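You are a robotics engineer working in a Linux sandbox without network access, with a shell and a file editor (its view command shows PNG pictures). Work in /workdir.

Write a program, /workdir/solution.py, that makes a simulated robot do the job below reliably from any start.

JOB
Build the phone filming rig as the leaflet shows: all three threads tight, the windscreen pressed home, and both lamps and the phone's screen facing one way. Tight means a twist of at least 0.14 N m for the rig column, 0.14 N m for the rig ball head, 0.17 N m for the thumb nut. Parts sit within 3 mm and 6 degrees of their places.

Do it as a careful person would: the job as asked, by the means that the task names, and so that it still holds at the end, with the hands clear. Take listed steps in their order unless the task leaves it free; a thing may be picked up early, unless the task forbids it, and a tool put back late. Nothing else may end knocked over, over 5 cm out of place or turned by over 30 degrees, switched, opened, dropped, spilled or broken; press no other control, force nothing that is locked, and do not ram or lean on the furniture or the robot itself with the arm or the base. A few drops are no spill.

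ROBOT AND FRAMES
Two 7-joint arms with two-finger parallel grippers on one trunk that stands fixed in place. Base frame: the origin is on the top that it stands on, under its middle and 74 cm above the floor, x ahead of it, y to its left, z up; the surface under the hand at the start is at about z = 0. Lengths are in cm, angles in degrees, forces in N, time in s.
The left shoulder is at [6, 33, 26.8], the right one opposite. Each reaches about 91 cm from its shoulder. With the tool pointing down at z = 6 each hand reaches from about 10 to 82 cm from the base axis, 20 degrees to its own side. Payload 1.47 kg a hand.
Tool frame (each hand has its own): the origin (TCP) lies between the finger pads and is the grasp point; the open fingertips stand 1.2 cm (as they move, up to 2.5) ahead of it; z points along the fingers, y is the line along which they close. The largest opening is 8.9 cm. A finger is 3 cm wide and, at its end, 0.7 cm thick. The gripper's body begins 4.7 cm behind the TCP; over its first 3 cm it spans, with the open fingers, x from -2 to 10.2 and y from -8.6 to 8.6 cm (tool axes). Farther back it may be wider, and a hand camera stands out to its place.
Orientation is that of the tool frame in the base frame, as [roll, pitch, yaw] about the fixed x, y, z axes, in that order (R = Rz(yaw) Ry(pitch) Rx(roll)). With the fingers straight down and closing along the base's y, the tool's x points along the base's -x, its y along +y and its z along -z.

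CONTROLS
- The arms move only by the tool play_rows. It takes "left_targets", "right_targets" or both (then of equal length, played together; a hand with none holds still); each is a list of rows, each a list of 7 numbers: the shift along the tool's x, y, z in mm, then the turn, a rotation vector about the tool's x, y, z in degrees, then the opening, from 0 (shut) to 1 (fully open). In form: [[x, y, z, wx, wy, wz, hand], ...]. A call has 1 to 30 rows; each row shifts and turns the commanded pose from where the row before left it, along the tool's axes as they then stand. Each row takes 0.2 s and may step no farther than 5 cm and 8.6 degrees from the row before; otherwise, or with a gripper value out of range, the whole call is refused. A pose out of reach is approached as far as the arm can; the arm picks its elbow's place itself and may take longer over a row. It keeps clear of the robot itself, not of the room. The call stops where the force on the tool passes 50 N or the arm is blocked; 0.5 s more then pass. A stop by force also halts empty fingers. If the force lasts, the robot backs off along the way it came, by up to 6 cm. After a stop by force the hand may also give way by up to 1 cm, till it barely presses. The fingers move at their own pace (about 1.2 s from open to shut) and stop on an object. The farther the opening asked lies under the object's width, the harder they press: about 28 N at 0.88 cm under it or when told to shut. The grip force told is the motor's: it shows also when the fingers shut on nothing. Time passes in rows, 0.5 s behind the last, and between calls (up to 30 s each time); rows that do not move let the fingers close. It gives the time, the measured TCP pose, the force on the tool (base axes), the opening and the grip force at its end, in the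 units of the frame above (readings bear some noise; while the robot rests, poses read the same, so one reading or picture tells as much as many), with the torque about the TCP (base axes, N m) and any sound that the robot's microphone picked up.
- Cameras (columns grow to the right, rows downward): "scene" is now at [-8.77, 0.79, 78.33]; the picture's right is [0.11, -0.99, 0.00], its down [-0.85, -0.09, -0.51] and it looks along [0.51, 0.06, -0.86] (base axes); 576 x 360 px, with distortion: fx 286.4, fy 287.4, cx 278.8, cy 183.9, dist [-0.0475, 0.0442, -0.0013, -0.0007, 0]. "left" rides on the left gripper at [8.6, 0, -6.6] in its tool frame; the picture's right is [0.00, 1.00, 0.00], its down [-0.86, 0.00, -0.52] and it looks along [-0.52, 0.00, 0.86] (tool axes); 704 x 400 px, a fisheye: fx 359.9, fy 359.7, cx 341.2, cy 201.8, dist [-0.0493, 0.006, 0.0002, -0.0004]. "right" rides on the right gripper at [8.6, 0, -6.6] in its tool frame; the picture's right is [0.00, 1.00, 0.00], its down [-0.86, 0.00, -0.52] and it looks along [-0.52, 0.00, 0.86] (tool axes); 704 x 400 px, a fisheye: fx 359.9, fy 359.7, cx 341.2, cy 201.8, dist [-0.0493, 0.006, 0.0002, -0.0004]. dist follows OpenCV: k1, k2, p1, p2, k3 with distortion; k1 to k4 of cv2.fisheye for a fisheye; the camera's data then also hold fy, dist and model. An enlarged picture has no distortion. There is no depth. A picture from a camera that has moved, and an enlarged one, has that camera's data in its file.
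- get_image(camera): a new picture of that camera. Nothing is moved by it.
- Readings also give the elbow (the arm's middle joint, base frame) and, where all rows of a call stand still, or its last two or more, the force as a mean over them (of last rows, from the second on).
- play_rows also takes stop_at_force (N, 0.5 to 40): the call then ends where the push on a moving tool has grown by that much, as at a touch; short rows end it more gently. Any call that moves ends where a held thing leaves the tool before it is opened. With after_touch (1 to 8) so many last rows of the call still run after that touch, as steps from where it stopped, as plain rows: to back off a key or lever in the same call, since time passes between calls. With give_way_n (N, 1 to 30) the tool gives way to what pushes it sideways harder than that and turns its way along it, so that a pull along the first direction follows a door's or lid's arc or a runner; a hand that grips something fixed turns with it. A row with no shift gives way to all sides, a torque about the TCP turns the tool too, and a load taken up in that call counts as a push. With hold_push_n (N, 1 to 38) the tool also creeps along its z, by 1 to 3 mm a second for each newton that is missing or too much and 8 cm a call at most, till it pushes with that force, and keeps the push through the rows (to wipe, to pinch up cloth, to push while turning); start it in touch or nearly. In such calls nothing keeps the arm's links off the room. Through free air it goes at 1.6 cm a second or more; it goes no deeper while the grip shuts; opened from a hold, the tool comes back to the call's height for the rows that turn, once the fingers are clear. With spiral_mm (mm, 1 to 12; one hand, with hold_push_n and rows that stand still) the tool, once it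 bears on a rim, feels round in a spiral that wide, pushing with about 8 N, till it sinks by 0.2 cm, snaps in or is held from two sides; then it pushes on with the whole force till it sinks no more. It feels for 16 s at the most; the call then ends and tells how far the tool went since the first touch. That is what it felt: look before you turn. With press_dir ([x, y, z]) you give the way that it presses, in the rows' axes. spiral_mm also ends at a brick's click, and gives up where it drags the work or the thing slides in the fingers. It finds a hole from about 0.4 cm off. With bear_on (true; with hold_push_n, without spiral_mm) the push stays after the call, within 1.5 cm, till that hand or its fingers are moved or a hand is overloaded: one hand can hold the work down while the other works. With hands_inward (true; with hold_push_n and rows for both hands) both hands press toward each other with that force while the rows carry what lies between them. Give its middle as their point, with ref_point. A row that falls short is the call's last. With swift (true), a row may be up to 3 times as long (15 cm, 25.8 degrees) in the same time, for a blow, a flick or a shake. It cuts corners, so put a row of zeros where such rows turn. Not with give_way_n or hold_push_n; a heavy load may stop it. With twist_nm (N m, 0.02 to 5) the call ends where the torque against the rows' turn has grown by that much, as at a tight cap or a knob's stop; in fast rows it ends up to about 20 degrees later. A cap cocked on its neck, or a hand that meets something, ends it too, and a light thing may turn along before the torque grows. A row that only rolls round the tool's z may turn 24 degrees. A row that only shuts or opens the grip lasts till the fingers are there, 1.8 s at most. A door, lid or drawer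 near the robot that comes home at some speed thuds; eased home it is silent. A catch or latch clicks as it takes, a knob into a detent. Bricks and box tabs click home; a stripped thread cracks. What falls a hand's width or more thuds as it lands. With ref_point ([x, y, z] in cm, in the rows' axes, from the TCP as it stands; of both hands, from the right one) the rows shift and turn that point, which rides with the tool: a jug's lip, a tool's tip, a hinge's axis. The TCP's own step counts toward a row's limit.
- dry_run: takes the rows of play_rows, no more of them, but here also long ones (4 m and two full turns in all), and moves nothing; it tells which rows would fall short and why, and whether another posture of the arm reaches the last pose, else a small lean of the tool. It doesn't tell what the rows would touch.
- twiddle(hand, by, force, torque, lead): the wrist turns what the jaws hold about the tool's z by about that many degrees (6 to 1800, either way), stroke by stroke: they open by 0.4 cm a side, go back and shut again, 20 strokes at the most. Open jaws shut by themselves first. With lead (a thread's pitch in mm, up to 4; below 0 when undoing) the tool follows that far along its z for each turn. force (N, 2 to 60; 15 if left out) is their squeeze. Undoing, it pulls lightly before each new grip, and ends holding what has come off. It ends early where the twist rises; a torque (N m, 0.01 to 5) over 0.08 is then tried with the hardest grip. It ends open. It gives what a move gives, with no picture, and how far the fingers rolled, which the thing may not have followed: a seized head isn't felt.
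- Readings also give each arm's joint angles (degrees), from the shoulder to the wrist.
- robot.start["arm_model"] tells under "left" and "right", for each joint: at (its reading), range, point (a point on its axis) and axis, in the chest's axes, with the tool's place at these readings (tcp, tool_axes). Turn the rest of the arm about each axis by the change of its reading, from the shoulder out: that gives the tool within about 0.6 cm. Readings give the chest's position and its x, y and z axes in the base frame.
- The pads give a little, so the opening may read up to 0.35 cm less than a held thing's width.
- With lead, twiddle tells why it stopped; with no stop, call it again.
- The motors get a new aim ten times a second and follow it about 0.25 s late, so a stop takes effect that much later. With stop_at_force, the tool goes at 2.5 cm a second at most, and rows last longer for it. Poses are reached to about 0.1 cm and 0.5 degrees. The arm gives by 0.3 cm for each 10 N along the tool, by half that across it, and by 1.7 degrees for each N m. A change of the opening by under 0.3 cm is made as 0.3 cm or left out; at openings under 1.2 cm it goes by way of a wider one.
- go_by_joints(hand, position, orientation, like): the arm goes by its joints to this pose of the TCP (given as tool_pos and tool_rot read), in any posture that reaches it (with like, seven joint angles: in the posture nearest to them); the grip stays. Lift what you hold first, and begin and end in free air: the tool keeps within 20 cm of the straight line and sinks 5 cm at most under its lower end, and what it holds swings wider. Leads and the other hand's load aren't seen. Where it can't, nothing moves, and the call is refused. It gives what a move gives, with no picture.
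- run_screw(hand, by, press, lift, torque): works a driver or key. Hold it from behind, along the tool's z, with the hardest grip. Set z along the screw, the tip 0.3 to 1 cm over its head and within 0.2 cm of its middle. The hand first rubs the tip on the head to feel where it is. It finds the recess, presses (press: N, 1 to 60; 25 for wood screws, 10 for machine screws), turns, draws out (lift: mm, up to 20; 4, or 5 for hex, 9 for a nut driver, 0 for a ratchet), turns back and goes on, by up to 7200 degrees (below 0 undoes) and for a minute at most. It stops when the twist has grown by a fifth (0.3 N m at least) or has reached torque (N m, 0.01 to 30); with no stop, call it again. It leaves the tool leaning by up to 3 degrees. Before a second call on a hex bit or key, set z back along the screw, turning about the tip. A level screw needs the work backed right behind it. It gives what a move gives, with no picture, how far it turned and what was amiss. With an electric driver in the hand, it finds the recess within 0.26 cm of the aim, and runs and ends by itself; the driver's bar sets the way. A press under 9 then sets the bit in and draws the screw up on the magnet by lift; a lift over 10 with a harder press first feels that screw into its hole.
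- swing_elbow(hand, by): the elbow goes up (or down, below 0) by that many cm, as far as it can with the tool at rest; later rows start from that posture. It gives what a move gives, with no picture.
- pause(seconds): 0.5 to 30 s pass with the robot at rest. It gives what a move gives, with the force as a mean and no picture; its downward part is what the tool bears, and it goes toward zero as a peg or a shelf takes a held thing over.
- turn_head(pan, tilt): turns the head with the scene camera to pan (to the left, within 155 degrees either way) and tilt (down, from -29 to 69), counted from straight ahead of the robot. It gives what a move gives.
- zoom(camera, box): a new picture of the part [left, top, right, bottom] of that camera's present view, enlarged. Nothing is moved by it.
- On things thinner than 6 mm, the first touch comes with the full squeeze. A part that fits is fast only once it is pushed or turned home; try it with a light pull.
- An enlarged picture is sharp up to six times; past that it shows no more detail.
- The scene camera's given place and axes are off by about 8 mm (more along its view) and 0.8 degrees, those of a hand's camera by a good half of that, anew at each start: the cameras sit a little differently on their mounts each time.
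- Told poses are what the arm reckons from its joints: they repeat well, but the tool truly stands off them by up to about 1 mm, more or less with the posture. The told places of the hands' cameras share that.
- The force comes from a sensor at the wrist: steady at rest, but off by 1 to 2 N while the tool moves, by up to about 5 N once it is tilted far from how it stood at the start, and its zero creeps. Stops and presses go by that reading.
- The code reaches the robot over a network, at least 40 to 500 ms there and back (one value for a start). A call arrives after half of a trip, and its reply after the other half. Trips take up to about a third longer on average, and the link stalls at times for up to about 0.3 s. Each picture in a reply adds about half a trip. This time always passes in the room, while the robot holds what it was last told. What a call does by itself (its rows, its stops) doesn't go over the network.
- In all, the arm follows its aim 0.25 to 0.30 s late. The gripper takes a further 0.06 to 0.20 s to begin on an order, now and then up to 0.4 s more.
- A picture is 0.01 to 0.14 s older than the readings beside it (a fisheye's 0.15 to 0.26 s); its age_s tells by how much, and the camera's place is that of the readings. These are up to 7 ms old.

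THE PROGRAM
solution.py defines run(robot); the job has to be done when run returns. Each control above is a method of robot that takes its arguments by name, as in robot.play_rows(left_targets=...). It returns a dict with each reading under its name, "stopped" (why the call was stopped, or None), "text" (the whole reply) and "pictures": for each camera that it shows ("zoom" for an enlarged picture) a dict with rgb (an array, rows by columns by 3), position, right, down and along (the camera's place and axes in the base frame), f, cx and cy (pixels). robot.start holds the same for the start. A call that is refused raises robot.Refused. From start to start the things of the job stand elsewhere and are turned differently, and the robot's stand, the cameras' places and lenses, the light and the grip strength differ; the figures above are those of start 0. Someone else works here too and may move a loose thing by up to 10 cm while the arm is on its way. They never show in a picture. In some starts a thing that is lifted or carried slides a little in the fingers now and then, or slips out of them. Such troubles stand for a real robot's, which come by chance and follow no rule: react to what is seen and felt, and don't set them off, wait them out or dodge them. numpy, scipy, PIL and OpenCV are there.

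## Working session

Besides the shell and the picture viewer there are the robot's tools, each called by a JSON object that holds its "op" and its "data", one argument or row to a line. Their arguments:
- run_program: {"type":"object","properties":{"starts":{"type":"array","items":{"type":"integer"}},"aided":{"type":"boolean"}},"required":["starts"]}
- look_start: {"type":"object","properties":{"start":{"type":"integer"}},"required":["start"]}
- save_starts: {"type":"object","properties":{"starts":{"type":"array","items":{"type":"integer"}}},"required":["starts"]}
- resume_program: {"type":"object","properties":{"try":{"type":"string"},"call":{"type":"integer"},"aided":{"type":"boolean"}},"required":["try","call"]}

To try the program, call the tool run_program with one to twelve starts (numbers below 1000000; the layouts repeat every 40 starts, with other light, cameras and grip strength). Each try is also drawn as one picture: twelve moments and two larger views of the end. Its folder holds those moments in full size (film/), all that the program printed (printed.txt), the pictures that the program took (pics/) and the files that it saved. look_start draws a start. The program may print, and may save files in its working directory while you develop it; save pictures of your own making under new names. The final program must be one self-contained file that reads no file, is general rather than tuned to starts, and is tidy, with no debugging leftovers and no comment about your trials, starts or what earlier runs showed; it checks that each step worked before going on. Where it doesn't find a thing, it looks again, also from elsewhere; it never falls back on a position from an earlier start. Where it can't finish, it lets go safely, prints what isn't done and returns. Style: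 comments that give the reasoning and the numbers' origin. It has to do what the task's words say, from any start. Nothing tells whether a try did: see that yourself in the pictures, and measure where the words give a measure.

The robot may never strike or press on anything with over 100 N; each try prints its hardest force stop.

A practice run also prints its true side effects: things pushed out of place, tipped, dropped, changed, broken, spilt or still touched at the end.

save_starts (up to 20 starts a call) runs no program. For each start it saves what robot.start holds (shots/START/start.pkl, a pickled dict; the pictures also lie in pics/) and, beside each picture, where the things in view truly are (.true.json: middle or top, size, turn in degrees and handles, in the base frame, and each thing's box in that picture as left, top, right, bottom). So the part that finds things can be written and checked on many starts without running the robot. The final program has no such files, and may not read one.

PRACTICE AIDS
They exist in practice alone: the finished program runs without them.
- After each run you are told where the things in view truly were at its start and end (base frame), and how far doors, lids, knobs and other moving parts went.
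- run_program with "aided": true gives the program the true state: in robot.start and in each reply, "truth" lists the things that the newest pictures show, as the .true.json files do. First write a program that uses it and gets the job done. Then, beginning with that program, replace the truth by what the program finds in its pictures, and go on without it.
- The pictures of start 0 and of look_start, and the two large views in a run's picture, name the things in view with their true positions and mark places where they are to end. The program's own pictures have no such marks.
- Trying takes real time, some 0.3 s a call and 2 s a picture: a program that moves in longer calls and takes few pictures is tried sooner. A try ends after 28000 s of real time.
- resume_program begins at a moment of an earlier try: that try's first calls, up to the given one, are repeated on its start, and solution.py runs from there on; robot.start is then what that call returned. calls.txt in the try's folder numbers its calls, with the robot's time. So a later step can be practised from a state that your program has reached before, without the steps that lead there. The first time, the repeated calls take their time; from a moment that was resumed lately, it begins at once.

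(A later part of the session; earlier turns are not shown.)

```bash
cd /workdir; md5sum solution.py dev/final_v5.py; pgrep -af t73; cat /tmp/c1.txt | tail -60; cat dev/t73.py; ls src; wc -l src/*; ls runs | tail -20
```

```text
68385516d40e4019a28d2410da4f81f9  solution.py
68385516d40e4019a28d2410da4f81f9  dev/final_v5.py
39 bar 3 7 on up [-0.1  0.  -1. ] d6.0 OK 87s  >bar:R0.8 {draw 0.00} >bar:R10.6 >bar:L8.1 bar:L1.7
15 bar 0 1 on up [0. 0. 1.] d3.7 OK 40s  >bar:R0.7 {draw 0.00} bar:R1.6
15 bar 3 7 on up [ 0.1  0.  -1. ] d3.2 OK 83s  >bar:R0.6 {draw 25.00} >bar:L13.2 >bar:R11.8 bar:L1.2
39 nut 0 1 on up [0.7 0.  0.7] d6.8 FAIL 44s  {no hand can bring the nut to its place}
39 microphone 1 3 on up [-0.  -1.  -0.1] d6.2 FAIL 115s  >mic:L4.7 {drag 45.00} >mic:L1.8 {drag 30.00} >mic:L0.8 {drag 30.00} >mic:L0.8 {drag 30.00} {no hand can bring the microphone to its place} >mic:L0.8 {drag 30.00} >mic:L0.8 {drag 30.00} >mic:L0.8 {drag 30.00} >mic:L0.8 {drag 30.00} {no hand can bring the microphone to its place} >mic:L0.8 {drag 30.00} >mic:L0.8 {drag 30.00} >mic:L0.8 {drag 30.00} >mic:L0.8 {drag 30.00} {no hand can bring the microphone to its place}
from t70 import *
def da(job,move):
    hand=move.hand; grasp(job,move); hand.go(shift(*(move.goal-move.start)[:2,3])@hand.T); move.part.T=move.goal; open_hand(hand); draw_back(hand,move.part); note('PRINT','draw',lean(hand.T@DOWN))
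offl.draw_along=da
_dr=offl.drag
def dr2(job,move):
    _dr(job,move); p=move.part; base=job.parts['base']
    if np.linalg.norm(p.cloud()[:,:2]-base.T[:2,3],axis=1).min()>6.9 and p.askew:
        rest=max((T@s for T in p.rests for s in p.spins),key=lambda T:T[2,:3]@p.T[2,:3]); ax=int(np.argmin(abs(rest[2,:3])+[0,.01,-.02]))
        p.T=shift(*p.middle()[:2])@turn('z',heading(p.T[:3,ax])-heading(rest[:3,ax]))@settled(p.shape,rest); p.askew=False
offl.drag=dr2
if __name__=='__main__':
  if sys.argv[1]=='6039':
    job,step=setup(39,'bar'); DEV['quiet']=False; p=job.parts['bar']; t=time.time()
    job.parts['microphone'].T=shift(26.7,17.2)@turn('z',-10)
    for sg in (1,-1):
        T=shift(30.3,15.5)@turn('z',-94)@settled(p.shape,turn('x',sg*128))
        if T[0,2]>0: p.T=T
    offl._print(job.hands[0].room(without=[p],planning=True).load_gap(p)); ok=carry(job,step); offl._print(ok,time.time()-t,summary())
  else:
    CASES=[l.split() for l in sum([open(f).read().splitlines() for f in sys.argv[1:]],[]) if 'FAIL' in l]
    for w in CASES:
        i=[x in('beside','on') for x in w].index(True); n,name,k,seed=int(w[0]),' '.join(w[1:i-2]),int(w[i-2]),int(w[i-1])
        job,step=drop(n,name,k,seed,run=False); p=job.parts[name]
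        if lean(p.T)>125 and p.kind not in('bar',) or lean(p.T)<45 and p.kind not in('bar','nut'): continue
        drop(n,name,k,seed)
00_head.py
10_shape.py
15_parts.py
20_fit.py
30_arm.py
35_find.py
40_calib.py
45_grips.py
48_survey.py
50_plan.py
60_handle.py
65_mount.py
70_job.py
    99 src/00_head.py
   101 src/10_shape.py
    61 src/15_parts.py
   243 src/20_fit.py
   495 src/30_arm.py
   279 src/35_find.py
    34 src/40_calib.py
   197 src/45_grips.py
   176 src/48_survey.py
   233 src/50_plan.py
   302 src/60_handle.py
   257 src/65_mount.py
   175 src/70_job.py
  2652 total
046_start4043
046_start4047
046_start4051
047_start5001
047_start5008
047_start5015
047_start5022
047_start5027
047_start5034
048_start6009
048_start6016
048_start6017
048_start6025
048_start6032
048_start6039
049_start6017
050_start6017
051_start6017
052_start6039
053_start6039
```

```bash
cd /workdir; diff -ru dev/src_v5 src | head -500
```

```text
diff -ru dev/src_v5/45_grips.py src/45_grips.py
--- dev/src_v5/45_grips.py	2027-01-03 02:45:56.719403322 +0000
+++ src/45_grips.py	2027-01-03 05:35:41.049144789 +0000
@@ -41,6 +41,9 @@
               *[((x, 0, z), "y", 0.86, 1.0, 3) for x in (-2.4, 2.4) for z in (3, 7.4, 12)]],
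     "filter": [((0, 0, 5.6), "y", 0.3, 0.6, 0)],
 }
+# The bar can also be drawn along the table by one end, between two pegs.  Lifted there, it would tip in the jaws.
+BAR_ENDS = [*[((x, 0, z), "y", 2.8, z - 0.3, 0) for x in (-10.5, 10.5) for z in (0.8, 1.3)],
+            *[((x, y, 0.6), "z", 1.2, 0.5, 1) for x in (-10.5, 10.5) for y in (-0.9, 0.9)]]
 # A flat part that has fallen is taken by its side edges, with the pads' lowest corners: at which
 # height of the part, its width there, and the tool's tilts.  An upright tool would cover more than a filter's tab.
 EDGES = {"phone": [(8.5, 7.2, (0, 25, 35, 45, 55))], "cradle": [(5.0, 8.1, (25, 35, 45, 55))],
@@ -82,12 +85,12 @@
     return pose(point, np.column_stack([np.cross(closing, down), closing, down]))
 
 
-def grips_for(part):
+def grips_for(part, handles=None):
     """The grips that a part offers as it lies: jaws about level, and the tool at most 65 degrees from vertical."""
     grips, spins, T = [], part.spins, part.T
     if part.kind in ROUND and abs(T[2, 2]) < 0.97:
         spins = [turn("z", heading(T[2, :2]))]  # it lies or leans: the one spin that makes its y axis level
-    for (point, axis, width, depth, cost), spin in itertools.product(HANDLES[part.kind], spins):
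+    for (point, axis, width, depth, cost), spin in itertools.product(handles or HANDLES[part.kind], spins):
         for sign in (1, -1) if len(spins) == 1 else (1,):
             closing, widest = sign * (T @ spin)[:3, "xyz".index(axis)], np.max(width)
             for tilt in (0, -25, 25, -35, 35, -45, 45, -55, 55, -65, 65) if abs(closing[2]) < 0.7 else ():
@@ -129,6 +132,7 @@
     def __init__(self, part, hand, grip, goal, cost, q):
         self.part, self.hand, self.grip, self.cost = part, hand, grip, cost
         self.start, self.goal, self.q = part.T, goal, q  # q: the arm's postures at these two
+        self.drags = False  # whether the part stays on the table
 
     def way_cost(self, room):
         """What the straight ways at both ends add to the cost: back along the tool, and upward with the part."""
diff -ru dev/src_v5/50_plan.py src/50_plan.py
--- dev/src_v5/50_plan.py	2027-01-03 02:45:56.719366142 +0000
+++ src/50_plan.py	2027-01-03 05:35:41.049300759 +0000
@@ -173,29 +173,42 @@
 
 
 def plan_drag(job, part):
-    """For a low part that no grip gets at: a move that drags it toward the open with the fingertips on it, or None."""
-    if np.ptp(part.cloud()[:, 2]) > 4.5:
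+    """For a low part that can't be lifted: a move that drags it toward the open, or None."""
+    if np.ptp(part.cloud()[:, 2]) > 4.5 and lean(part.T) < 45:
         return None
+    room = job.hands[0].room(without=[part], planning=True)
+    ends = grips_for(part, BAR_ENDS) if part.kind == "bar" else []
+    grips = [g for g in ends + presses_on(part) if room.hand_gap(part.T @ g.T, g.open * (g in ends)) > 0.5]
     cost, clearance = spot_costs(job, part)
     way = GRID - part.middle()[:2]
     length = np.linalg.norm(way, axis=2)
     cost = np.where((length > 4) & (length < 16) & (clearance > 3), cost + 0.05 * length, np.inf)
-    room = job.hands[0].room(without=[part], planning=True)
     tightest = min(room.load_gap(part), 0.5) - 0.2
-    for _ in range(16):
-        if not np.isfinite(cost.min()):
-            break
+    while grips and np.isfinite(cost.min()):
         best = way[np.unravel_index(cost.argmin(), cost.shape)]
-        cost[np.linalg.norm(way - best, axis=2) < 4] = np.inf
-        poses = [shift(*best * share) @ part.T for share in np.linspace(0, 1, 12)]
+        cost[np.linalg.norm(way - best, axis=2) < 2.5] = np.inf
+        poses = [shift(*best * share) @ part.T for share in np.linspace(0, 1, 13)]
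         if all(room.load_gap(Body(part.shape, T)) > tightest for T in poses):
-            presses = [g for g in presses_on(part) if all(room.hand_gap(T @ g.T, 0) > 0.5 for T in poses[::2])]
-            move = plan_move(job, part, poses[-1:], offer=lambda _: presses)
+            free = [g for g in grips if all(room.hand_gap(T @ g.T, g.width) > 0.5 for T in poses[2::2])]
+            move = plan_move(job, part, poses[-1:], offer=lambda _: free) if free else None
             if move:
+                move.drags = True
                 return move
     return None
 
 
+def with_room(job, part, plan):
+    """The move that `plan` finds for the part, or else one that takes away the neighbour which keeps it from that."""
+    move = plan()
+    loose = [p for p in job.parts.values() if not (p.fitted or p.lost or p is part or p.name in RACK)]
+    for other in sorted(loose, key=lambda p: np.linalg.norm(p.middle() - part.middle()))[:3]:
+        if not move:
+            with imagined({other: shift(z=-100)}):
+                helps = plan()
+            move = helps and plan_standing(job, other, plan)
+    return move
+
+
 def plan_preparation(job, step):
     """The next move that is needed before the step's part can be fitted from straight above, or None.
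 
@@ -205,19 +218,16 @@
     part = job.parts[step.part]
     if part.lost or plan_step(job, step):
         return None
-    if part.name in RACK:
-        leaning = functools.partial(plan_step, job, step, upright_tool=False)
-        return None if lean(part.T) < 20 or leaning() else plan_laying(job, part, leaning) or plan_drag(job, part)
 
     def plan_part():
         set_right = plan_rolling if part.kind == "bar" and lean(part.T) > 40 else plan_standing
         return plan_step(job, step) or set_right(job, part, lambda: plan_step(job, step))
 
-    move = plan_part()
-    loose = [p for p in job.parts.values() if not (p.fitted or p.lost or p is part or p.name in RACK)]
-    for other in sorted(loose, key=lambda p: np.linalg.norm(p.middle() - part.middle()))[:3]:
-        if not move:
-            with imagined({other: shift(z=-100)}):
-                helps = plan_part()
-            move = helps and plan_standing(job, other, plan_part)
-    return move or plan_drag(job, part)
+    if part.name in RACK:
+        leaning = functools.partial(plan_step, job, step, upright_tool=False)
+        if lean(part.T) < 20 or leaning():
+            return None
+        move = plan_laying(job, part, leaning)
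+    else:
+        move = with_room(job, part, plan_part)
+    return move or with_room(job, part, lambda: plan_drag(job, part))
diff -ru dev/src_v5/60_handle.py src/60_handle.py
--- dev/src_v5/60_handle.py	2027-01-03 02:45:56.719378932 +0000
+++ src/60_handle.py	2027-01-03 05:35:41.049645059 +0000
@@ -93,8 +93,7 @@
     return False
 
 
-def take(job, move):
-    """Grips a part and lifts it."""
+def grasp(job, move):
     part, hand, grip = move.part, move.hand, move.grip
     reach_for(job, move)
     if grip.by_edges:
@@ -104,6 +103,12 @@
     if not grip.holds(hand.width):
         hand.set_width(grip.open)
         raise Trouble(f"the fingers missed the {part.name}", part.middle())
+
+
+def take(job, move):
+    """Grips a part and lifts it."""
+    part, hand = move.part, move.hand
+    grasp(job, move)
     hand.held, hand.origin = part, part.T
     hand.hold, hand.depth_error = inv(hand.T) @ part.T, None
     check_hold(job, hand)
@@ -258,6 +263,21 @@
     part.mistaken.append(part.T)
     look_again(job, part.middle())
 
+
+def draw_along(job, move):
+    """Grips a part and draws it over the table.  The force stays under what would shift the stand."""
+    part, hand = move.part, move.hand
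+    grasp(job, move)
+    before = hand.T
+    hand.go(shift(z=0.2) @ before, 0.2)
+    hand.slide(shift(*(move.goal - move.start)[:2, 3]) @ hand.T, 0.4, stop_at_force=6)
+    note("drawn", hand.rest(), (hand.T - before)[:3, 3])
+    part.T = shift(*(hand.T - before)[:2, 3]) @ part.T
+    open_hand(hand)
+    draw_back(hand, part)
+    part.mistaken.append(part.T)
+    look_again(job, part.middle())
+
 
 def line_up(job, step, move):
     """Brings the held part over its seat, both being measured with the same camera; gives its goal."""
diff -ru dev/src_v5/65_mount.py src/65_mount.py
--- dev/src_v5/65_mount.py	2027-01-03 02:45:56.719326412 +0000
+++ src/65_mount.py	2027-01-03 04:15:13.168055873 +0000
@@ -8,6 +8,7 @@
                     for r, first in ((0.13, 90), (0.26, 45)) for a in (0, 180, 90, 270)]]
 # Pitch in mm, and the twist in N m that the job asks for.
 THREADS = {"column": (1.5, 0.14), "ball head": (1.5, 0.14), "nut": (1.25, 0.17)}
+MOUTH = 0.75  # the threads take hold 5.5 to 7 mm over their seats; on its stud's rim a part stands 2 mm higher
 EXTRA_TWIST = 0.06  # the wrist's reading is good to about 0.02 N m
 
 
@@ -141,31 +142,47 @@
     return False
 
 
-def start_thread(job, hand, goal, entry):
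-    """Gives the held part most of a turn under a light push, and tries with a pull whether it has caught."""
-    for peck in PECKS[:5]:
-        wind_back(hand, -170)
-        spin = turn("z", heading((inv(goal) @ hand.T @ hand.hold)[:3, 0]))
-        tool = goal @ peck @ spin @ inv(hand.hold)
-        hand.go(shift(z=entry + 0.4) @ tool, 0.5)
-        free = hand.rest()
-        if hand.slide(shift(z=entry - 0.7) @ tool, 0.04, stop_at_force=3):
-            break
+def find_mouth(hand, goal, free):
+    """Sets the held part on its stud where it sinks deepest.  If it were turned on the rim, it would tip in the jaws."""
+    heights = []
+
+    def touch(peck):
+        tool = goal @ peck @ inv(hand.hold)
+        if (hand.slide(shift(z=max(heights, default=MOUTH) + 0.35) @ tool, 0.2, stop_at_force=3)
+                and hand.slide(tool, 0.04, stop_at_force=3)):
+            raise Trouble(f"the {hand.held.name} doesn't meet its stud", goal[:3, 3])
         note("touch", height_over(hand, goal), hand.force - free)
-        for _ in range(4):
-            turn_held(hand, 80, hold_push_n=4)
-            note("turn", height_over(hand, goal), hand.force - free, hand.reading("wrist_torque"), np.degrees(hand.q[6]))
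-        for _ in range(4):  # till the tool bears nothing, so that the part's axis is the thread's
-            push = hand.rest() - free
-            note("ease", push)
-            if np.linalg.norm(push) < 1:
-                break
-            hand.go(shift(*push * GIVE) @ hand.T)
-        if holds_fast(hand, free):
+        return height_over(hand, goal)
+
+    # After a miss the height as such isn't trusted, but only how it differs from spot to spot.
+    low_enough = 0 if hand.held.failed else MOUTH
+    for peck in PECKS:
+        heights.append(touch(peck))
+        if heights[-1] < max(low_enough, max(heights) - 0.12) or holds_fast(hand, free):
             return
-        hand.go(shift(z=0.5) @ hand.T, 0.5)
-        check_hold(job, hand)
-    raise Trouble(f"the {hand.held.name}'s thread doesn't catch", goal[:3, 3])
+        if heights[-1] > min(heights) + 0.12:
+            break
+    touch(PECKS[np.argmin(heights)])
+
+
+def start_thread(hand, goal):
+    """Gives the held part most of a turn under a light push, and tries with a pull whether it has caught."""
+    wind_back(hand, -170)
+    goal = goal @ turn("z", heading((inv(goal) @ hand.T @ hand.hold)[:3, 0]))
+    hand.go(shift(z=MOUTH + 1.5) @ goal @ inv(hand.hold), 0.5)  # clear of the stud, also if it hangs lower than it seems
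+    free = hand.rest()
+    find_mouth(hand, goal, free)
+    for _ in range(4):
+        turn_held(hand, 80, hold_push_n=4)
+        note("turn", height_over(hand, goal), hand.force - free, hand.reading("wrist_torque"), np.degrees(hand.q[6]))
+    for _ in range(4):  # till the tool bears nothing, so that the part's axis is the thread's
+        push = hand.rest() - free
+        note("ease", push)
+        if np.linalg.norm(push) < 1:
+            break
+        hand.go(shift(*push * GIVE) @ hand.T)
+    if not holds_fast(hand, free):  # it may have tipped by now, so it is put back and gripped anew
+        raise Trouble(f"the {hand.held.name}'s thread doesn't catch", goal[:3, 3])
 
 
 def tighten(hand, twist):
@@ -181,6 +198,8 @@
     wind_back(hand, min(hand.arm.roll_sense * math.degrees(hand.q[6]) - 20, 90))
     zero, twists = (felt() + felt()) / 2, []
     hand.set_width(0)
+    if not hand.grip.holds(hand.width):
+        return 0
     for _ in range(20):
         hand.play([[0, 0, 0, 0, 0, 3]])
         twists.append(felt() - zero)
@@ -221,7 +240,7 @@
 
 
 def screw_on(job, step, hand, goal):
-    start_thread(job, hand, goal, step.entry)
+    start_thread(hand, goal)
     open_hand(hand)
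     drive_home(job, step, hand)
 
diff -ru dev/src_v5/70_job.py src/70_job.py
--- dev/src_v5/70_job.py	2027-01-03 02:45:56.719341992 +0000
+++ src/70_job.py	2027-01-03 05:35:41.049442889 +0000
@@ -49,9 +49,11 @@
         if not job.move:
             return
         note("SHIFT", job.move.part.name, job.move.hand.side, job.move.cost, job.move.goal[:2, 3])
-        if job.move.grip.width:
+        if not job.move.drags:
             take(job, job.move)
             put_down(job, job.move.hand, job.move.goal, job.move.q[1])
+        elif job.move.grip.width:
+            draw_along(job, job.move)
         else:
             drag(job, job.move)
 
```

```bash
cd /workdir/dev; sed -i "s/ DEV\['quiet'\]=False;//" t73.py; timeout 560 python t73.py 6039 2>&1 | tail -20; cat /tmp/c1.txt | cut -c1-250
```

```text
                          ~~~~^^^^^^^^^^^^
  File "/workdir/dev/devlib.py", line 15, in note
    elif not DEV['quiet']: print(line)
                           ~~~~~^^^^^^
  File "/workdir/dev/fake.py", line 59, in <lambda>
    offl.print=lambda *a: note('PRINT',*a)
                          ~~~~^^^^^^^^^^^^
  File "/workdir/dev/devlib.py", line 15, in note
    elif not DEV['quiet']: print(line)
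                           ~~~~~^^^^^^
  File "/workdir/dev/fake.py", line 59, in <lambda>
    offl.print=lambda *a: note('PRINT',*a)
                          ~~~~^^^^^^^^^^^^
  File "/workdir/dev/devlib.py", line 15, in note
    elif not DEV['quiet']: print(line)
                           ~~~~~^^^^^^
  File "/workdir/dev/fake.py", line 59, in <lambda>
    offl.print=lambda *a: note('PRINT',*a)
                          ~~~~^^^^^^^^^^^^
RecursionError: maximum recursion depth exceeded
39 bar 3 7 on up [-0.1  0.  -1. ] d6.0 OK 87s  >bar:R0.8 {draw 0.00} >bar:R10.6 >bar:L8.1 bar:L1.7
15 bar 0 1 on up [0. 0. 1.] d3.7 OK 40s  >bar:R0.7 {draw 0.00} bar:R1.6
15 bar 3 7 on up [ 0.1  0.  -1. ] d3.2 OK 83s  >bar:R0.6 {draw 25.00} >bar:L13.2 >bar:R11.8 bar:L1.2
39 nut 0 1 on up [0.7 0.  0.7] d6.8 FAIL 44s  {no hand can bring the nut to its place}
39 microphone 1 3 on up [-0.  -1.  -0.1] d6.2 FAIL 115s  >mic:L4.7 {drag 45.00} >mic:L1.8 {drag 30.00} >mic:L0.8 {drag 30.00} >mic:L0.8 {drag 30.00} {no hand can bring the microphone to its place} >mic:L0.8 {drag 30.00} >mic:L0.8 {drag 30.00} >mic:L0
```

```bash
cd /workdir; cat src/50_plan.py src/70_job.py; cat dev/t70.py; cat dev/e72.py; cat dev/ck.py
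```

```text
# ---------------------------------------------------------------- the order of work

# The leaflet's steps: a part, the part that takes it, its seat there, and how far above that seat
# the two first meet.  Seen from the front, the white lamp and the phone are on the left.
Step = collections.namedtuple("Step", "part on seat entry")
STEPS = (
    Step("column", "base", shift(z=2.0), 0.76),
    Step("ball head", "column", shift(z=6.0), 0.76),
    Step("bar", "ball head", shift(z=6.15), 1.75),
    Step("nut", "ball head", shift(z=7.35), 0.59),
    *[Step(name, "bar", shift(x, 0, 1.2), 1.2) for name, x in zip(("lamp 1", "cradle", "microphone", "lamp 2"), PEGS)],
    Step("windscreen", "microphone", shift(z=4.5), 3.1),
    Step("white filter", "lamp 1", shift(0, -1.2, 2.0), 4.7),
    Step("phone", "cradle", shift(z=2.2), 4.8),
    Step("orange filter", "lamp 2", shift(0, -1.2, 2.0), 4.7),
)
# Leaning fingers that hold a filter by its edges meet the lamp early, and it slides the last bit by itself.
LAST_SLIDE = 1.8


def place_of(job, step):
    """Where a step's part belongs.  The bar may point any way, and sets the way for the rest."""
    T = job.parts[step.on].T @ step.seat
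    return shift(*T[:3, 3]) @ turn("z", job.bar_yaw) if step.part == "bar" else T


@contextlib.contextmanager
def imagined(poses):
    """Lets a plan be made as if some parts were at these poses."""
    real = {part: part.T for part in poses}
    try:
        for part, T in poses.items():
            part.T = T
        yield
    finally:
        for part, T in real.items():
            part.T = T


def rig_before(job, last=None):
    """The poses that the parts still to be fitted before a step will have by then."""
    poses = {}
    for step in itertools.takewhile(lambda s: s is not last, STEPS):
        if not job.parts[step.part].fitted:
            with imagined(poses):
                place = place_of(job, step)
            poses[job.parts[step.part]] = place
    return poses


def plan_step(job, step, upright_tool=True):
    """The move that will fit a step's part when its turn has come, or None."""
    part = job.parts[step.part]
    with imagined(rig_before(job, step)):
        place = upright(place_of(job, step))
        if part.kind == "filter" and lean(part.T) > 20:
            place = shift(z=LAST_SLIDE) @ place
        return plan_move(job, part, [place @ spin for spin in part.spins], upright_tool)


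def choose_bar_yaw(job):
    """The rig is to face as the leaflet does, unless the hands could then not bring the rack's things to it."""
    lamps = [job.parts[name] for name in ("lamp 1", "lamp 2")]
    for swing in (0, 25, -25, 50, -50, 90, 0):
        job.bar_yaw = heading(job.fixed[0].T[:3, 0]) + swing
        if all(plan_step(job, step) for step in STEPS if step.part in RACK):
            break
    if not any(lamp.lost for lamp in lamps):  # each lamp goes to the nearer end
        along_bar = turn("z", job.bar_yaw)[:, 0]
        lamps[0].T, lamps[1].T = sorted((lamp.T for lamp in lamps), key=lambda T: T[:, 3] @ along_bar)


def spot_costs(job, part):
    """For each point of the grid: how poor a spot it is for the part, and the room there once the rig is finished."""
    things = [b for b in job.bodies() if b is not part] + [Body(p.shape, T) for p, T in rig_before(job).items()]
    cells = ((np.concatenate([b.cloud() for b in things])[:, :2] - GRID[0, 0]) / CELL).round().astype(int)
    free = job.table.astype(np.uint8)
    free[tuple(cells[((cells >= 0) & (cells < free.shape)).all(1)].T)] = 0
    clearance = cv2.distanceTransform(free, cv2.DIST_L2, 5) * CELL
    # An arm works best from 30 to 55 cm off its shoulder, and 12 cm of room suit any grip.
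    reach = np.min([abs(np.linalg.norm(GRID - hand.arm.shoulder[:2], axis=2) - 42) for hand in job.hands], 0)
    cost = (0.3 * np.maximum(12 - clearance, 0) + 0.15 * np.maximum(reach - 12, 0)
            + 0.15 * np.maximum(20 - GRID[..., 0], 0)
            + 0.02 * sum(np.linalg.norm(GRID - body.middle()[:2], axis=2) for body in (part, job.parts["base"])))
    return cost, clearance


def free_spots(job, part, count=12):
    """Spots on the table with room for a hand all round; the best first."""
    cost, clearance = spot_costs(job, part)
    cost[clearance < 5.5] = np.inf
    for _ in range(count):
        spot = GRID[np.unravel_index(cost.argmin(), cost.shape)]
        if np.isfinite(cost.min()):
            yield shift(*spot)
        cost[np.linalg.norm(GRID - spot, axis=2) < 9] = np.inf


def plan_shift(job, part, attitudes, then, good):
    """A move that sets the part on a free spot, such that `then` finds a plan afterwards; or None.

    `attitudes` gives the poses to choose from at a spot.  The move's cost takes in that of the
    plan after it, and the search ends early if it is as low as `good`.
    """
    room, found = job.hands[0].room(without=[part], planning=True), []
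    for spot in free_spots(job, part):
        goals = [T for T in attitudes(spot) if room.load_gap(Body(part.shape, T)) > 2]
        move = plan_move(job, part, goals) if goals else None
        if move:
            with imagined({part: move.goal}):
                after = then()
            if after:
                move.cost += after.cost + 0.2 * len(found)
                found.append(move)
                if move.cost < good or len(found) == 3:
                    break
    return min(found, key=lambda m: m.cost, default=None)


def plan_laying(job, part, then):
    """A move that lays the part on a free spot, its top toward a shoulder, such that `then` finds a plan; or None."""
    spins = [turn("z", a) for a in range(0, 360, 3)] if part.kind in ROUND and lean(part.T) < 160 else part.spins
    rest = max((T @ spin for T in part.rests if abs(T[2, 2]) < 0.7 for spin in spins),
               key=lambda T: T[2, :3] @ part.T[2, :3])
    rest = settled(part.shape, turn("z", -heading(rest[:3, 2])) @ rest)

    def lying(spot):
        return [spot @ turn("z", heading(hand.arm.shoulder - spot[:3, 3]) + a) @ rest
                for hand in job.hands for a in (0, 30, -30)]

    return plan_shift(job, part, lying, then, 4)


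def plan_standing(job, part, then):
    """The first of the moves that stand the part on a free spot, such that `then` finds a plan; or None.

    A lying part is stood up with a tool that leans 45 degrees one way and then the other.  That is
    easy only if its top points at the shoulder, so it may first have to be laid down that way round.
    """
    def stand():
        return plan_shift(job, part, lambda spot: [spot @ turn("z", a) for a in range(0, 360, 30)], then, 3.5)

    direct = stand()
    if lean(part.T) < 45 or direct and direct.cost < 4:
        return direct
    laid = plan_laying(job, part, stand)
    return laid if laid and (not direct or laid.cost + 1 < direct.cost) else direct


def plan_rolling(job, part, then):
    """A move that rolls the bar toward its underside and past the point where it tips by itself; or None.

    From its side that is 30 degrees, and from its pegs 12.  The fingers must not end up under it.
    """
    def afterwards():
        with imagined({part: on_table(part.T) @ rest}):
            return then() if lean(rest) < 5 else plan_rolling(job, part, then)

    # The angles at which it is let go, and at which it then comes to rest.
    if lean(part.T) > 160:
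        stages = (155, 130), (-155, -130)
    else:
        stages = ((50, 0), (90, 90)) if lean(part.T) > 110 else ((50, 0),)
    for angles in stages:
        rolled, rest = (settled(part.shape, turn("x", math.copysign(1, part.T[2, 1]) * angle)) for angle in angles)
        poses = [turn("z", a) @ rolled for a in range(0, 360, 20)]
        move = plan_shift(job, part, lambda spot: [spot @ T for T in poses], afterwards, 16)
        if move:
            return move
    return None


def plan_drag(job, part):
    """For a low part that can't be lifted: a move that drags it toward the open, or None."""
    if np.ptp(part.cloud()[:, 2]) > 4.5 and lean(part.T) < 45:
        return None
    room = job.hands[0].room(without=[part], planning=True)
    ends = grips_for(part, BAR_ENDS) if part.kind == "bar" else []
    grips = [g for g in ends + presses_on(part) if room.hand_gap(part.T @ g.T, g.open * (g in ends)) > 0.5]
    cost, clearance = spot_costs(job, part)
    way = GRID - part.middle()[:2]
    length = np.linalg.norm(way, axis=2)
    cost = np.where((length > 4) & (length < 16) & (clearance > 3), cost + 0.05 * length, np.inf)
    tightest = min(room.load_gap(part), 0.5) - 0.2
    while grips and np.isfinite(cost.min()):
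        best = way[np.unravel_index(cost.argmin(), cost.shape)]
        cost[np.linalg.norm(way - best, axis=2) < 2.5] = np.inf
        poses = [shift(*best * share) @ part.T for share in np.linspace(0, 1, 13)]
        if all(room.load_gap(Body(part.shape, T)) > tightest for T in poses):
            free = [g for g in grips if all(room.hand_gap(T @ g.T, g.width) > 0.5 for T in poses[2::2])]
            move = plan_move(job, part, poses[-1:], offer=lambda _: free) if free else None
            if move:
                move.drags = True
                return move
    return None


def with_room(job, part, plan):
    """The move that `plan` finds for the part, or else one that takes away the neighbour which keeps it from that."""
    move = plan()
    loose = [p for p in job.parts.values() if not (p.fitted or p.lost or p is part or p.name in RACK)]
    for other in sorted(loose, key=lambda p: np.linalg.norm(p.middle() - part.middle()))[:3]:
        if not move:
            with imagined({other: shift(z=-100)}):
                helps = plan()
            move = helps and plan_standing(job, other, plan)
    return move


def plan_preparation(job, step):
    """The next move that is needed before the step's part can be fitted from straight above, or None.

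    A part that lies, or that the rig will overhang, is stood on a free spot.  If a neighbour leaves
    no room for the fingers, that one is moved first.  A flat part can't stand, and goes in with a leaning tool.
    """
    part = job.parts[step.part]
    if part.lost or plan_step(job, step):
        return None

    def plan_part():
        set_right = plan_rolling if part.kind == "bar" and lean(part.T) > 40 else plan_standing
        return plan_step(job, step) or set_right(job, part, lambda: plan_step(job, step))

    if part.name in RACK:
        leaning = functools.partial(plan_step, job, step, upright_tool=False)
        if lean(part.T) < 20 or leaning():
            return None
        move = plan_laying(job, part, leaning)
    else:
        move = with_room(job, part, plan_part)
    return move or with_room(job, part, lambda: plan_drag(job, part))


# ---------------------------------------------------------------- the job

# A step is given up after so many attempts, or when one and the same thing has gone wrong so often.
# Slips come by chance and say nothing about the next attempt, so only the first limit holds for them.
ATTEMPTS, SAME_TROUBLE = 18, 6


class Job:
    """The robot and all that is known of the table."""

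    def __init__(self, robot):
        self.robot, self.readings = robot, robot.start
        self.parts = {name: Part(name) for name in ["base"] + [step.part for step in STEPS]}
        self.fixed = []  # the leaflet, the rack and the partition
        self.table = None  # which points of the grid are on the table
        self.floor = 0  # the height under which things may stand that are not known yet
        self.calibrated = False
        self.head_mount = np.eye(4)  # how the head's camera truly sits against its told pose
        self.bar_yaw = 0
        self.snapped = False  # whether the microphone has heard a snap
        self.move = None  # the move that is under way
        self.done = []
        self.hands = [Hand(self, side) for side in ("left", "right")]

    def call(self, name, **arguments):
        reply = getattr(self.robot, name)(**arguments)
        if "left_tool_pos" in reply:
            self.readings = reply
        self.snapped |= any(line.startswith("heard") and "snap" in line for line in reply["text"].splitlines())
        return reply

    def other(self, hand):
        return self.hands[hand is self.hands[0]]

    def bodies(self):
        return [part for part in self.parts.values() if not part.lost] + self.fixed

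    def steps_left(self):
        """The steps that are not done, or whose part has come off again."""
        return [step for step in STEPS if not (step.part in self.done and self.parts[step.part].fitted)]


def prepare(job, step):
    """Stands parts on free spots till nothing keeps the step's part from being fitted."""
    for _ in range(4):
        job.move = plan_preparation(job, step)
        if not job.move:
            return
        note("SHIFT", job.move.part.name, job.move.hand.side, job.move.cost, job.move.goal[:2, 3])
        if not job.move.drags:
            take(job, job.move)
            put_down(job, job.move.hand, job.move.goal, job.move.q[1])
        elif job.move.grip.width:
            draw_along(job, job.move)
        else:
            drag(job, job.move)


def fit_part(job, step):
    part = job.parts[step.part]
    if part.lost:
        raise Trouble(f"the {part.name} can't be found", job.parts["base"].middle())
    # The bar will overhang some of the table, so what is in its way is moved before it goes on.
    for later in job.steps_left()[1:] if part.kind == "bar" else []:
        prepare(job, later)
    prepare(job, step)
    job.move = plan_step(job, step) or (part.name not in THREADS and plan_step(job, step, upright_tool=False))
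    if not job.move:
        raise Trouble(f"no hand can bring the {part.name} to its place", part.middle())
    hand = job.move.hand
    note("FIT", part.name, hand.side, job.move.cost, job.move.grip.width, np.degrees(job.move.q).round())
    if stands_on_stud(job, step):  # after an attempt that was broken off; a lift would take the whole stand along
        part.askew = True
        reach_for(job, job.move)
        drive_home(job, step, hand)
    else:
        take(job, job.move)
        fasten = screw_on if part.name in THREADS else press_on if part.kind == "windscreen" else set_in
        fasten(job, step, hand, line_up(job, step, job.move))
    part.T = place_of(job, step)
    if part.kind == "nut":
        find_bar_again(job, hand)
    check_rest(job, hand, part)
    part.on = job.parts[step.on]


def put_back(job, hand):
    part = hand.held
    if part.name in RACK and lean(hand.origin) < 10:
        depth = EMPTY_RACK.all_corners[:, 2].max() - hand.origin[2, 3]
        hand.travel(shift(z=depth + 2) @ hand.origin @ inv(hand.hold))
        check_hold(job, hand)
        lower_in(job, hand, hand.origin, depth)
        open_hand(hand)
        part.T = hand.origin
        draw_back(hand, part)
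    else:
        put_down(job, hand, hand.origin, job.move.q[0])


def free_hand(job, hand, first_try):
    """Puts back what the hand holds, and gets the fingers clear."""
    if hand.held:
        part = hand.held
        if not lift(hand, 8):  # it is caught, so it won't fall
            open_hand(hand)
            draw_back(hand, part)
        elif first_try:
            put_back(job, hand)
        else:
            set_aside(job, hand)
            look_again(job, part.middle())
    elif not hand.parked and hand.gap_at(hand.room(), hand.q) < 2:
        hand.set_width(hand.width + 1)
        hand.slide(hand.T @ shift(z=-7), 0.7, stop_at_force=10)


def recover(job, trouble):
    """Frees the hands and looks at what has changed."""
    if job.move:
        job.move.part.failed.append(job.move)
    for attempt in range(3):
        try:
            for hand in job.hands:
                free_hand(job, hand, attempt == 0)
            if trouble.where is not None:
                look_again(job, trouble.where)
            return
        except Trouble as more:
            print(f"While recovering: {more}.")
            trouble.where = trouble.where if more.where is None else more.where


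def build(job):
    """Works through the steps, each in several attempts if need be, till all are done or one is given up."""
    troubles = collections.defaultdict(collections.Counter)
    while job.steps_left():
        step = job.steps_left()[0]
        checkpoint(job, step.part)
        try:
            fit_part(job, step)
            job.done.append(step.part)
        except Trouble as trouble:
            print(f"Fitting the {step.part}: {trouble}.")
            count = troubles[step.part]
            count[str(trouble)] += 1
            recover(job, trouble)
            stuck = count[str(trouble)] >= SAME_TROUBLE and not isinstance(trouble, Slip)
            if stuck or count.total() >= ATTEMPTS or any(hand.held for hand in job.hands):
                return


def let_go_safely(job):
    """Sets down whatever is still held, and draws the arms in."""
    for hand in job.hands:
        with contextlib.suppress(Trouble, job.robot.Refused):
            if hand.held:
                set_aside(job, hand)
            hand.park()


def run(robot):
    job = Job(robot)
    try:
        survey(job)
        choose_bar_yaw(job)
        build(job)
    except Exception as error:  # whatever it is, the hands still have to be freed
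        print(f"Stopped: {error}.")
        note(__import__("traceback").format_exc())
    let_go_safely(job)
    left = [step.part for step in job.steps_left()]
    print("Not done: " + ", ".join(left) + "." if left else "The rig is built.")
"""t70.py layouts part... : fake drops at the stand, in each rest pose"""
from fake import *
def la(job,where):
    p=job.parts['bar']
    if p.lost:
        a=lean(p.T); sg=math.copysign(1,p.T[2,1]); to=0 if a<60 else 90 if a<110 else 130
        p.T=shift(*p.T[:2,3])@turn('z',heading(p.T[:3,0]))@settled(p.shape,turn('x',sg*to)); p.lost=False
offl.look_again=la
def setup(n,name):
    DEV['n']=0; LOG.clear(); r=Kin(n); job=r.job=truth_job(n,r)
    for h in job.hands: r.q[h.side]=PARKED.copy()
    job.readings=r.sync()
    for h in job.hands: h.T=h.told()
    step=[s for s in STEPS if s.part==name][0]; f=f'/tmp/setup{n}.pkl'
    if not os.path.exists(f):
        choose_bar_yaw(job); first={k:p.T for k,p in job.parts.items()}
        for s in STEPS[:2]: p=job.parts[s.part]; p.T=place_of(job,s); p.on=job.parts[s.on]
        for later in STEPS[3:]: prepare(job,later)
        pickle.dump((job.bar_yaw,first,{k:p.T for k,p in job.parts.items()}),open(f,'wb'))
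        return setup(n,name)
    job.bar_yaw,*poses=pickle.load(open(f,'rb'))
    for k,T in poses[STEPS.index(step)>1].items(): job.parts[k].T=T
    for s in STEPS:
        if s is step: break
        p=job.parts[s.part]; p.T=place_of(job,s); p.on=job.parts[s.on]; job.done.append(s.part)
        if s.part=='nut': fb(job,None)
    return job,step
def summary():
    s=''
    for l in LOG:
        w=l.split('] ',1)[1].split()
        if w[0] in('FIT','SHIFT'):
            i=[x in('left','right') for x in w].index(True); s+=' %s%s:%s%.1f'%('>' if w[0]=='SHIFT' else '',''.join(x[:3] for x in w[1:i])[:4],w[i][0].upper(),float(w[i+1]))
        elif w[0] in('PRINT','SHORT','REFUSED'):
            m=' {'+' '.join(w[1:]).replace('Fitting the ','').replace('there is ','')[:60]+'}'
            if not s.endswith(m): s+=m
    return s
def carry(job,step,tries=3):
    for i in range(tries):
        try: fit_part(job,step); return True
        except Trouble as t:
            note('PRINT',str(t)); recover(job,t)
            if 'no hand' in str(t) and not any('SHIFT' in l for l in LOG[-6:]): return False
    return False
def lower_onto(job,p,T):
    """tips a part about the level line across the way to the base till it rests on the rim and the table"""
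    base=job.parts['base']; room=job.hands[0].room(without=[p],planning=True); room.balls=room.balls[:0]
    c=apply(T,p.shape.centroid); d=(c-base.T[:3,3])*[1,1,0]; best=None
    axes=[np.cross(UP,unit(d))] if p.kind!='bar' else [np.cross(UP,T[:3,0])]
    for a in np.arange(-45,46,1.5):
        R=pose(c,Rotation.from_rotvec(axes[0]*np.radians(a)).as_matrix())@shift(*-c)@T
        cl=apply(R,p.shape.cloud()); r=np.linalg.norm(cl[:,:2]-base.T[:2,3],axis=1); floor=np.where(r<6.65,1.6,np.where(r<7,1.6-(r-6.65),0))
        R=shift(z=(floor-cl[:,2]).max())@R; z=apply(R,p.shape.centroid)[2]
        if best is None or z<best[0]: best=(z,R)
    return best[1] if room.load_gap(Body(p.shape,shift(z=.15)@best[1]))>0 else None
def drop(n,name,k,seed,verbose=False,run=True):
    DEV['quiet']=True; job,step=setup(n,name); DEV['quiet']=not verbose; LOG.clear(); t=time.time()
    p=job.parts[name]; rng=np.random.default_rng(seed*100+n); room=job.hands[0].room(without=[p],planning=True); base=job.parts['base']
    rests=[T for T in p.rests[name in RACK:] if abs(T[2,0])<.9 or p.kind in ROUND+('microphone','lamp')]
    rest=rests[k%len(rests)]; mode=seed%2
    for i in range(2000):
        T=turn('z',rng.uniform(0,360))@rest; T=shift(*(base.T[:2,3]+rng.normal(0,7,2)-apply(T,p.shape.centroid)[:2]))@T
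        cl=apply(T,p.shape.cloud()); r=np.linalg.norm(cl[:,:2]-base.T[:2,3],axis=1).min()
        if mode==0 and 7.05<r<9 and room.load_gap(Body(p.shape,T))>0.02: break
        if mode==1 and 1.6<r<6.5:
            T=lower_onto(job,p,T)
            if T is not None: p.askew=True; break
    p.T=T
    if not run: return job,step
    ok=carry(job,step); d=np.linalg.norm((apply(T,p.shape.centroid)-base.T[:3,3])[:2])
    offl._print(n,name,k,seed,('beside','on')[mode],'up',T[2,:3].round(1),'d%.1f'%d,'OK' if ok else 'FAIL','%.0fs'%(time.time()-t),summary(),flush=True)
def ffs(hand,grip): pass
offl.feel_for_support=ffs
if __name__=='__main__':
    for n in sys.argv[1].split(','):
        for name in sys.argv[2:]:
            for k in range(int(os.environ.get('K',4))):
                for m in (0,1): drop(int(n),name,k,2*(k+int(os.environ.get("SEED",0)))+m)

def run(robot):
    job=resume(robot); job.call('pause',seconds=.5)
    for h in job.hands: h.T=h.told(); h.opening=h.width/FULL_WIDTH
    step=STEPS[1]
    for i in range(3):
        try: fit_part(job,step); job.done.append(step.part); break
        except Trouble as t: print(t); recover(job,t)
    bar=job.parts['bar']; keep=HANDLES['bar']
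    _lift=lift
    def lift2(hand,force):
        note('before',hand.rest(),hand.reading('wrist_torque')); ok=_lift(hand,force); note('after',hand.rest(1),hand.reading('wrist_torque')); return ok
    globals()['lift']=lift2
    for x,goal in ((10.5,'flat'),(10.5,'side'),(10.5,'flat2')):
        HANDLES['bar']=[((s*x,0,.8),'y',2.8,.5,5) for s in(1,-1)]+[((s*x,y,.6),'z',1.2,.5,8) for s in(1,-1) for y in(-.9,.9)]
        class A: cost=0
        if goal=='side': m=plan_shift(job,bar,lambda spot:[spot@turn('z',a)@settled(bar.shape,turn('x',90)) for a in range(0,360,20)],lambda:A,16)
        elif goal=='flat2' and lean(bar.T)>40: m=plan_rolling(job,bar,lambda:A)
        else: m=plan_standing(job,bar,lambda:A)
        note('PLAN',goal,m and (m.hand.side,m.cost,m.grip.width,m.grip.T[:3,3]))
        if not m: continue
        job.move=m
        try: take(job,m); put_down(job,m.hand,m.goal,m.q[1])
        except Trouble as t: print(t); recover(job,t)
        note('now',lean(bar.T),bar.middle())
"""ck.py ck.pkl... -> dev/blob.py ; prints the call to resume at"""
import sys,base64,zlib,pickle,os
B={}
for f in sys.argv[1:]:
    b=open(f,'rb').read(); d=pickle.loads(b); t=d['readings']['t']; B[t]=base64.b64encode(zlib.compress(b))
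    C=[l.split() for l in open(os.path.dirname(f)+'/calls.txt') if l[0].isdigit()]
    print(f,'call',[c[0] for c in C if abs(float(c[1])-t)<.06],'n',d['n'],t)
open('/workdir/dev/blob.py','w').write('BLOBS=%r\n'%B+'''def resume(robot):
    return restore(robot,BLOBS[min(BLOBS,key=lambda t:abs(t-robot.start['t']))])
''')
```

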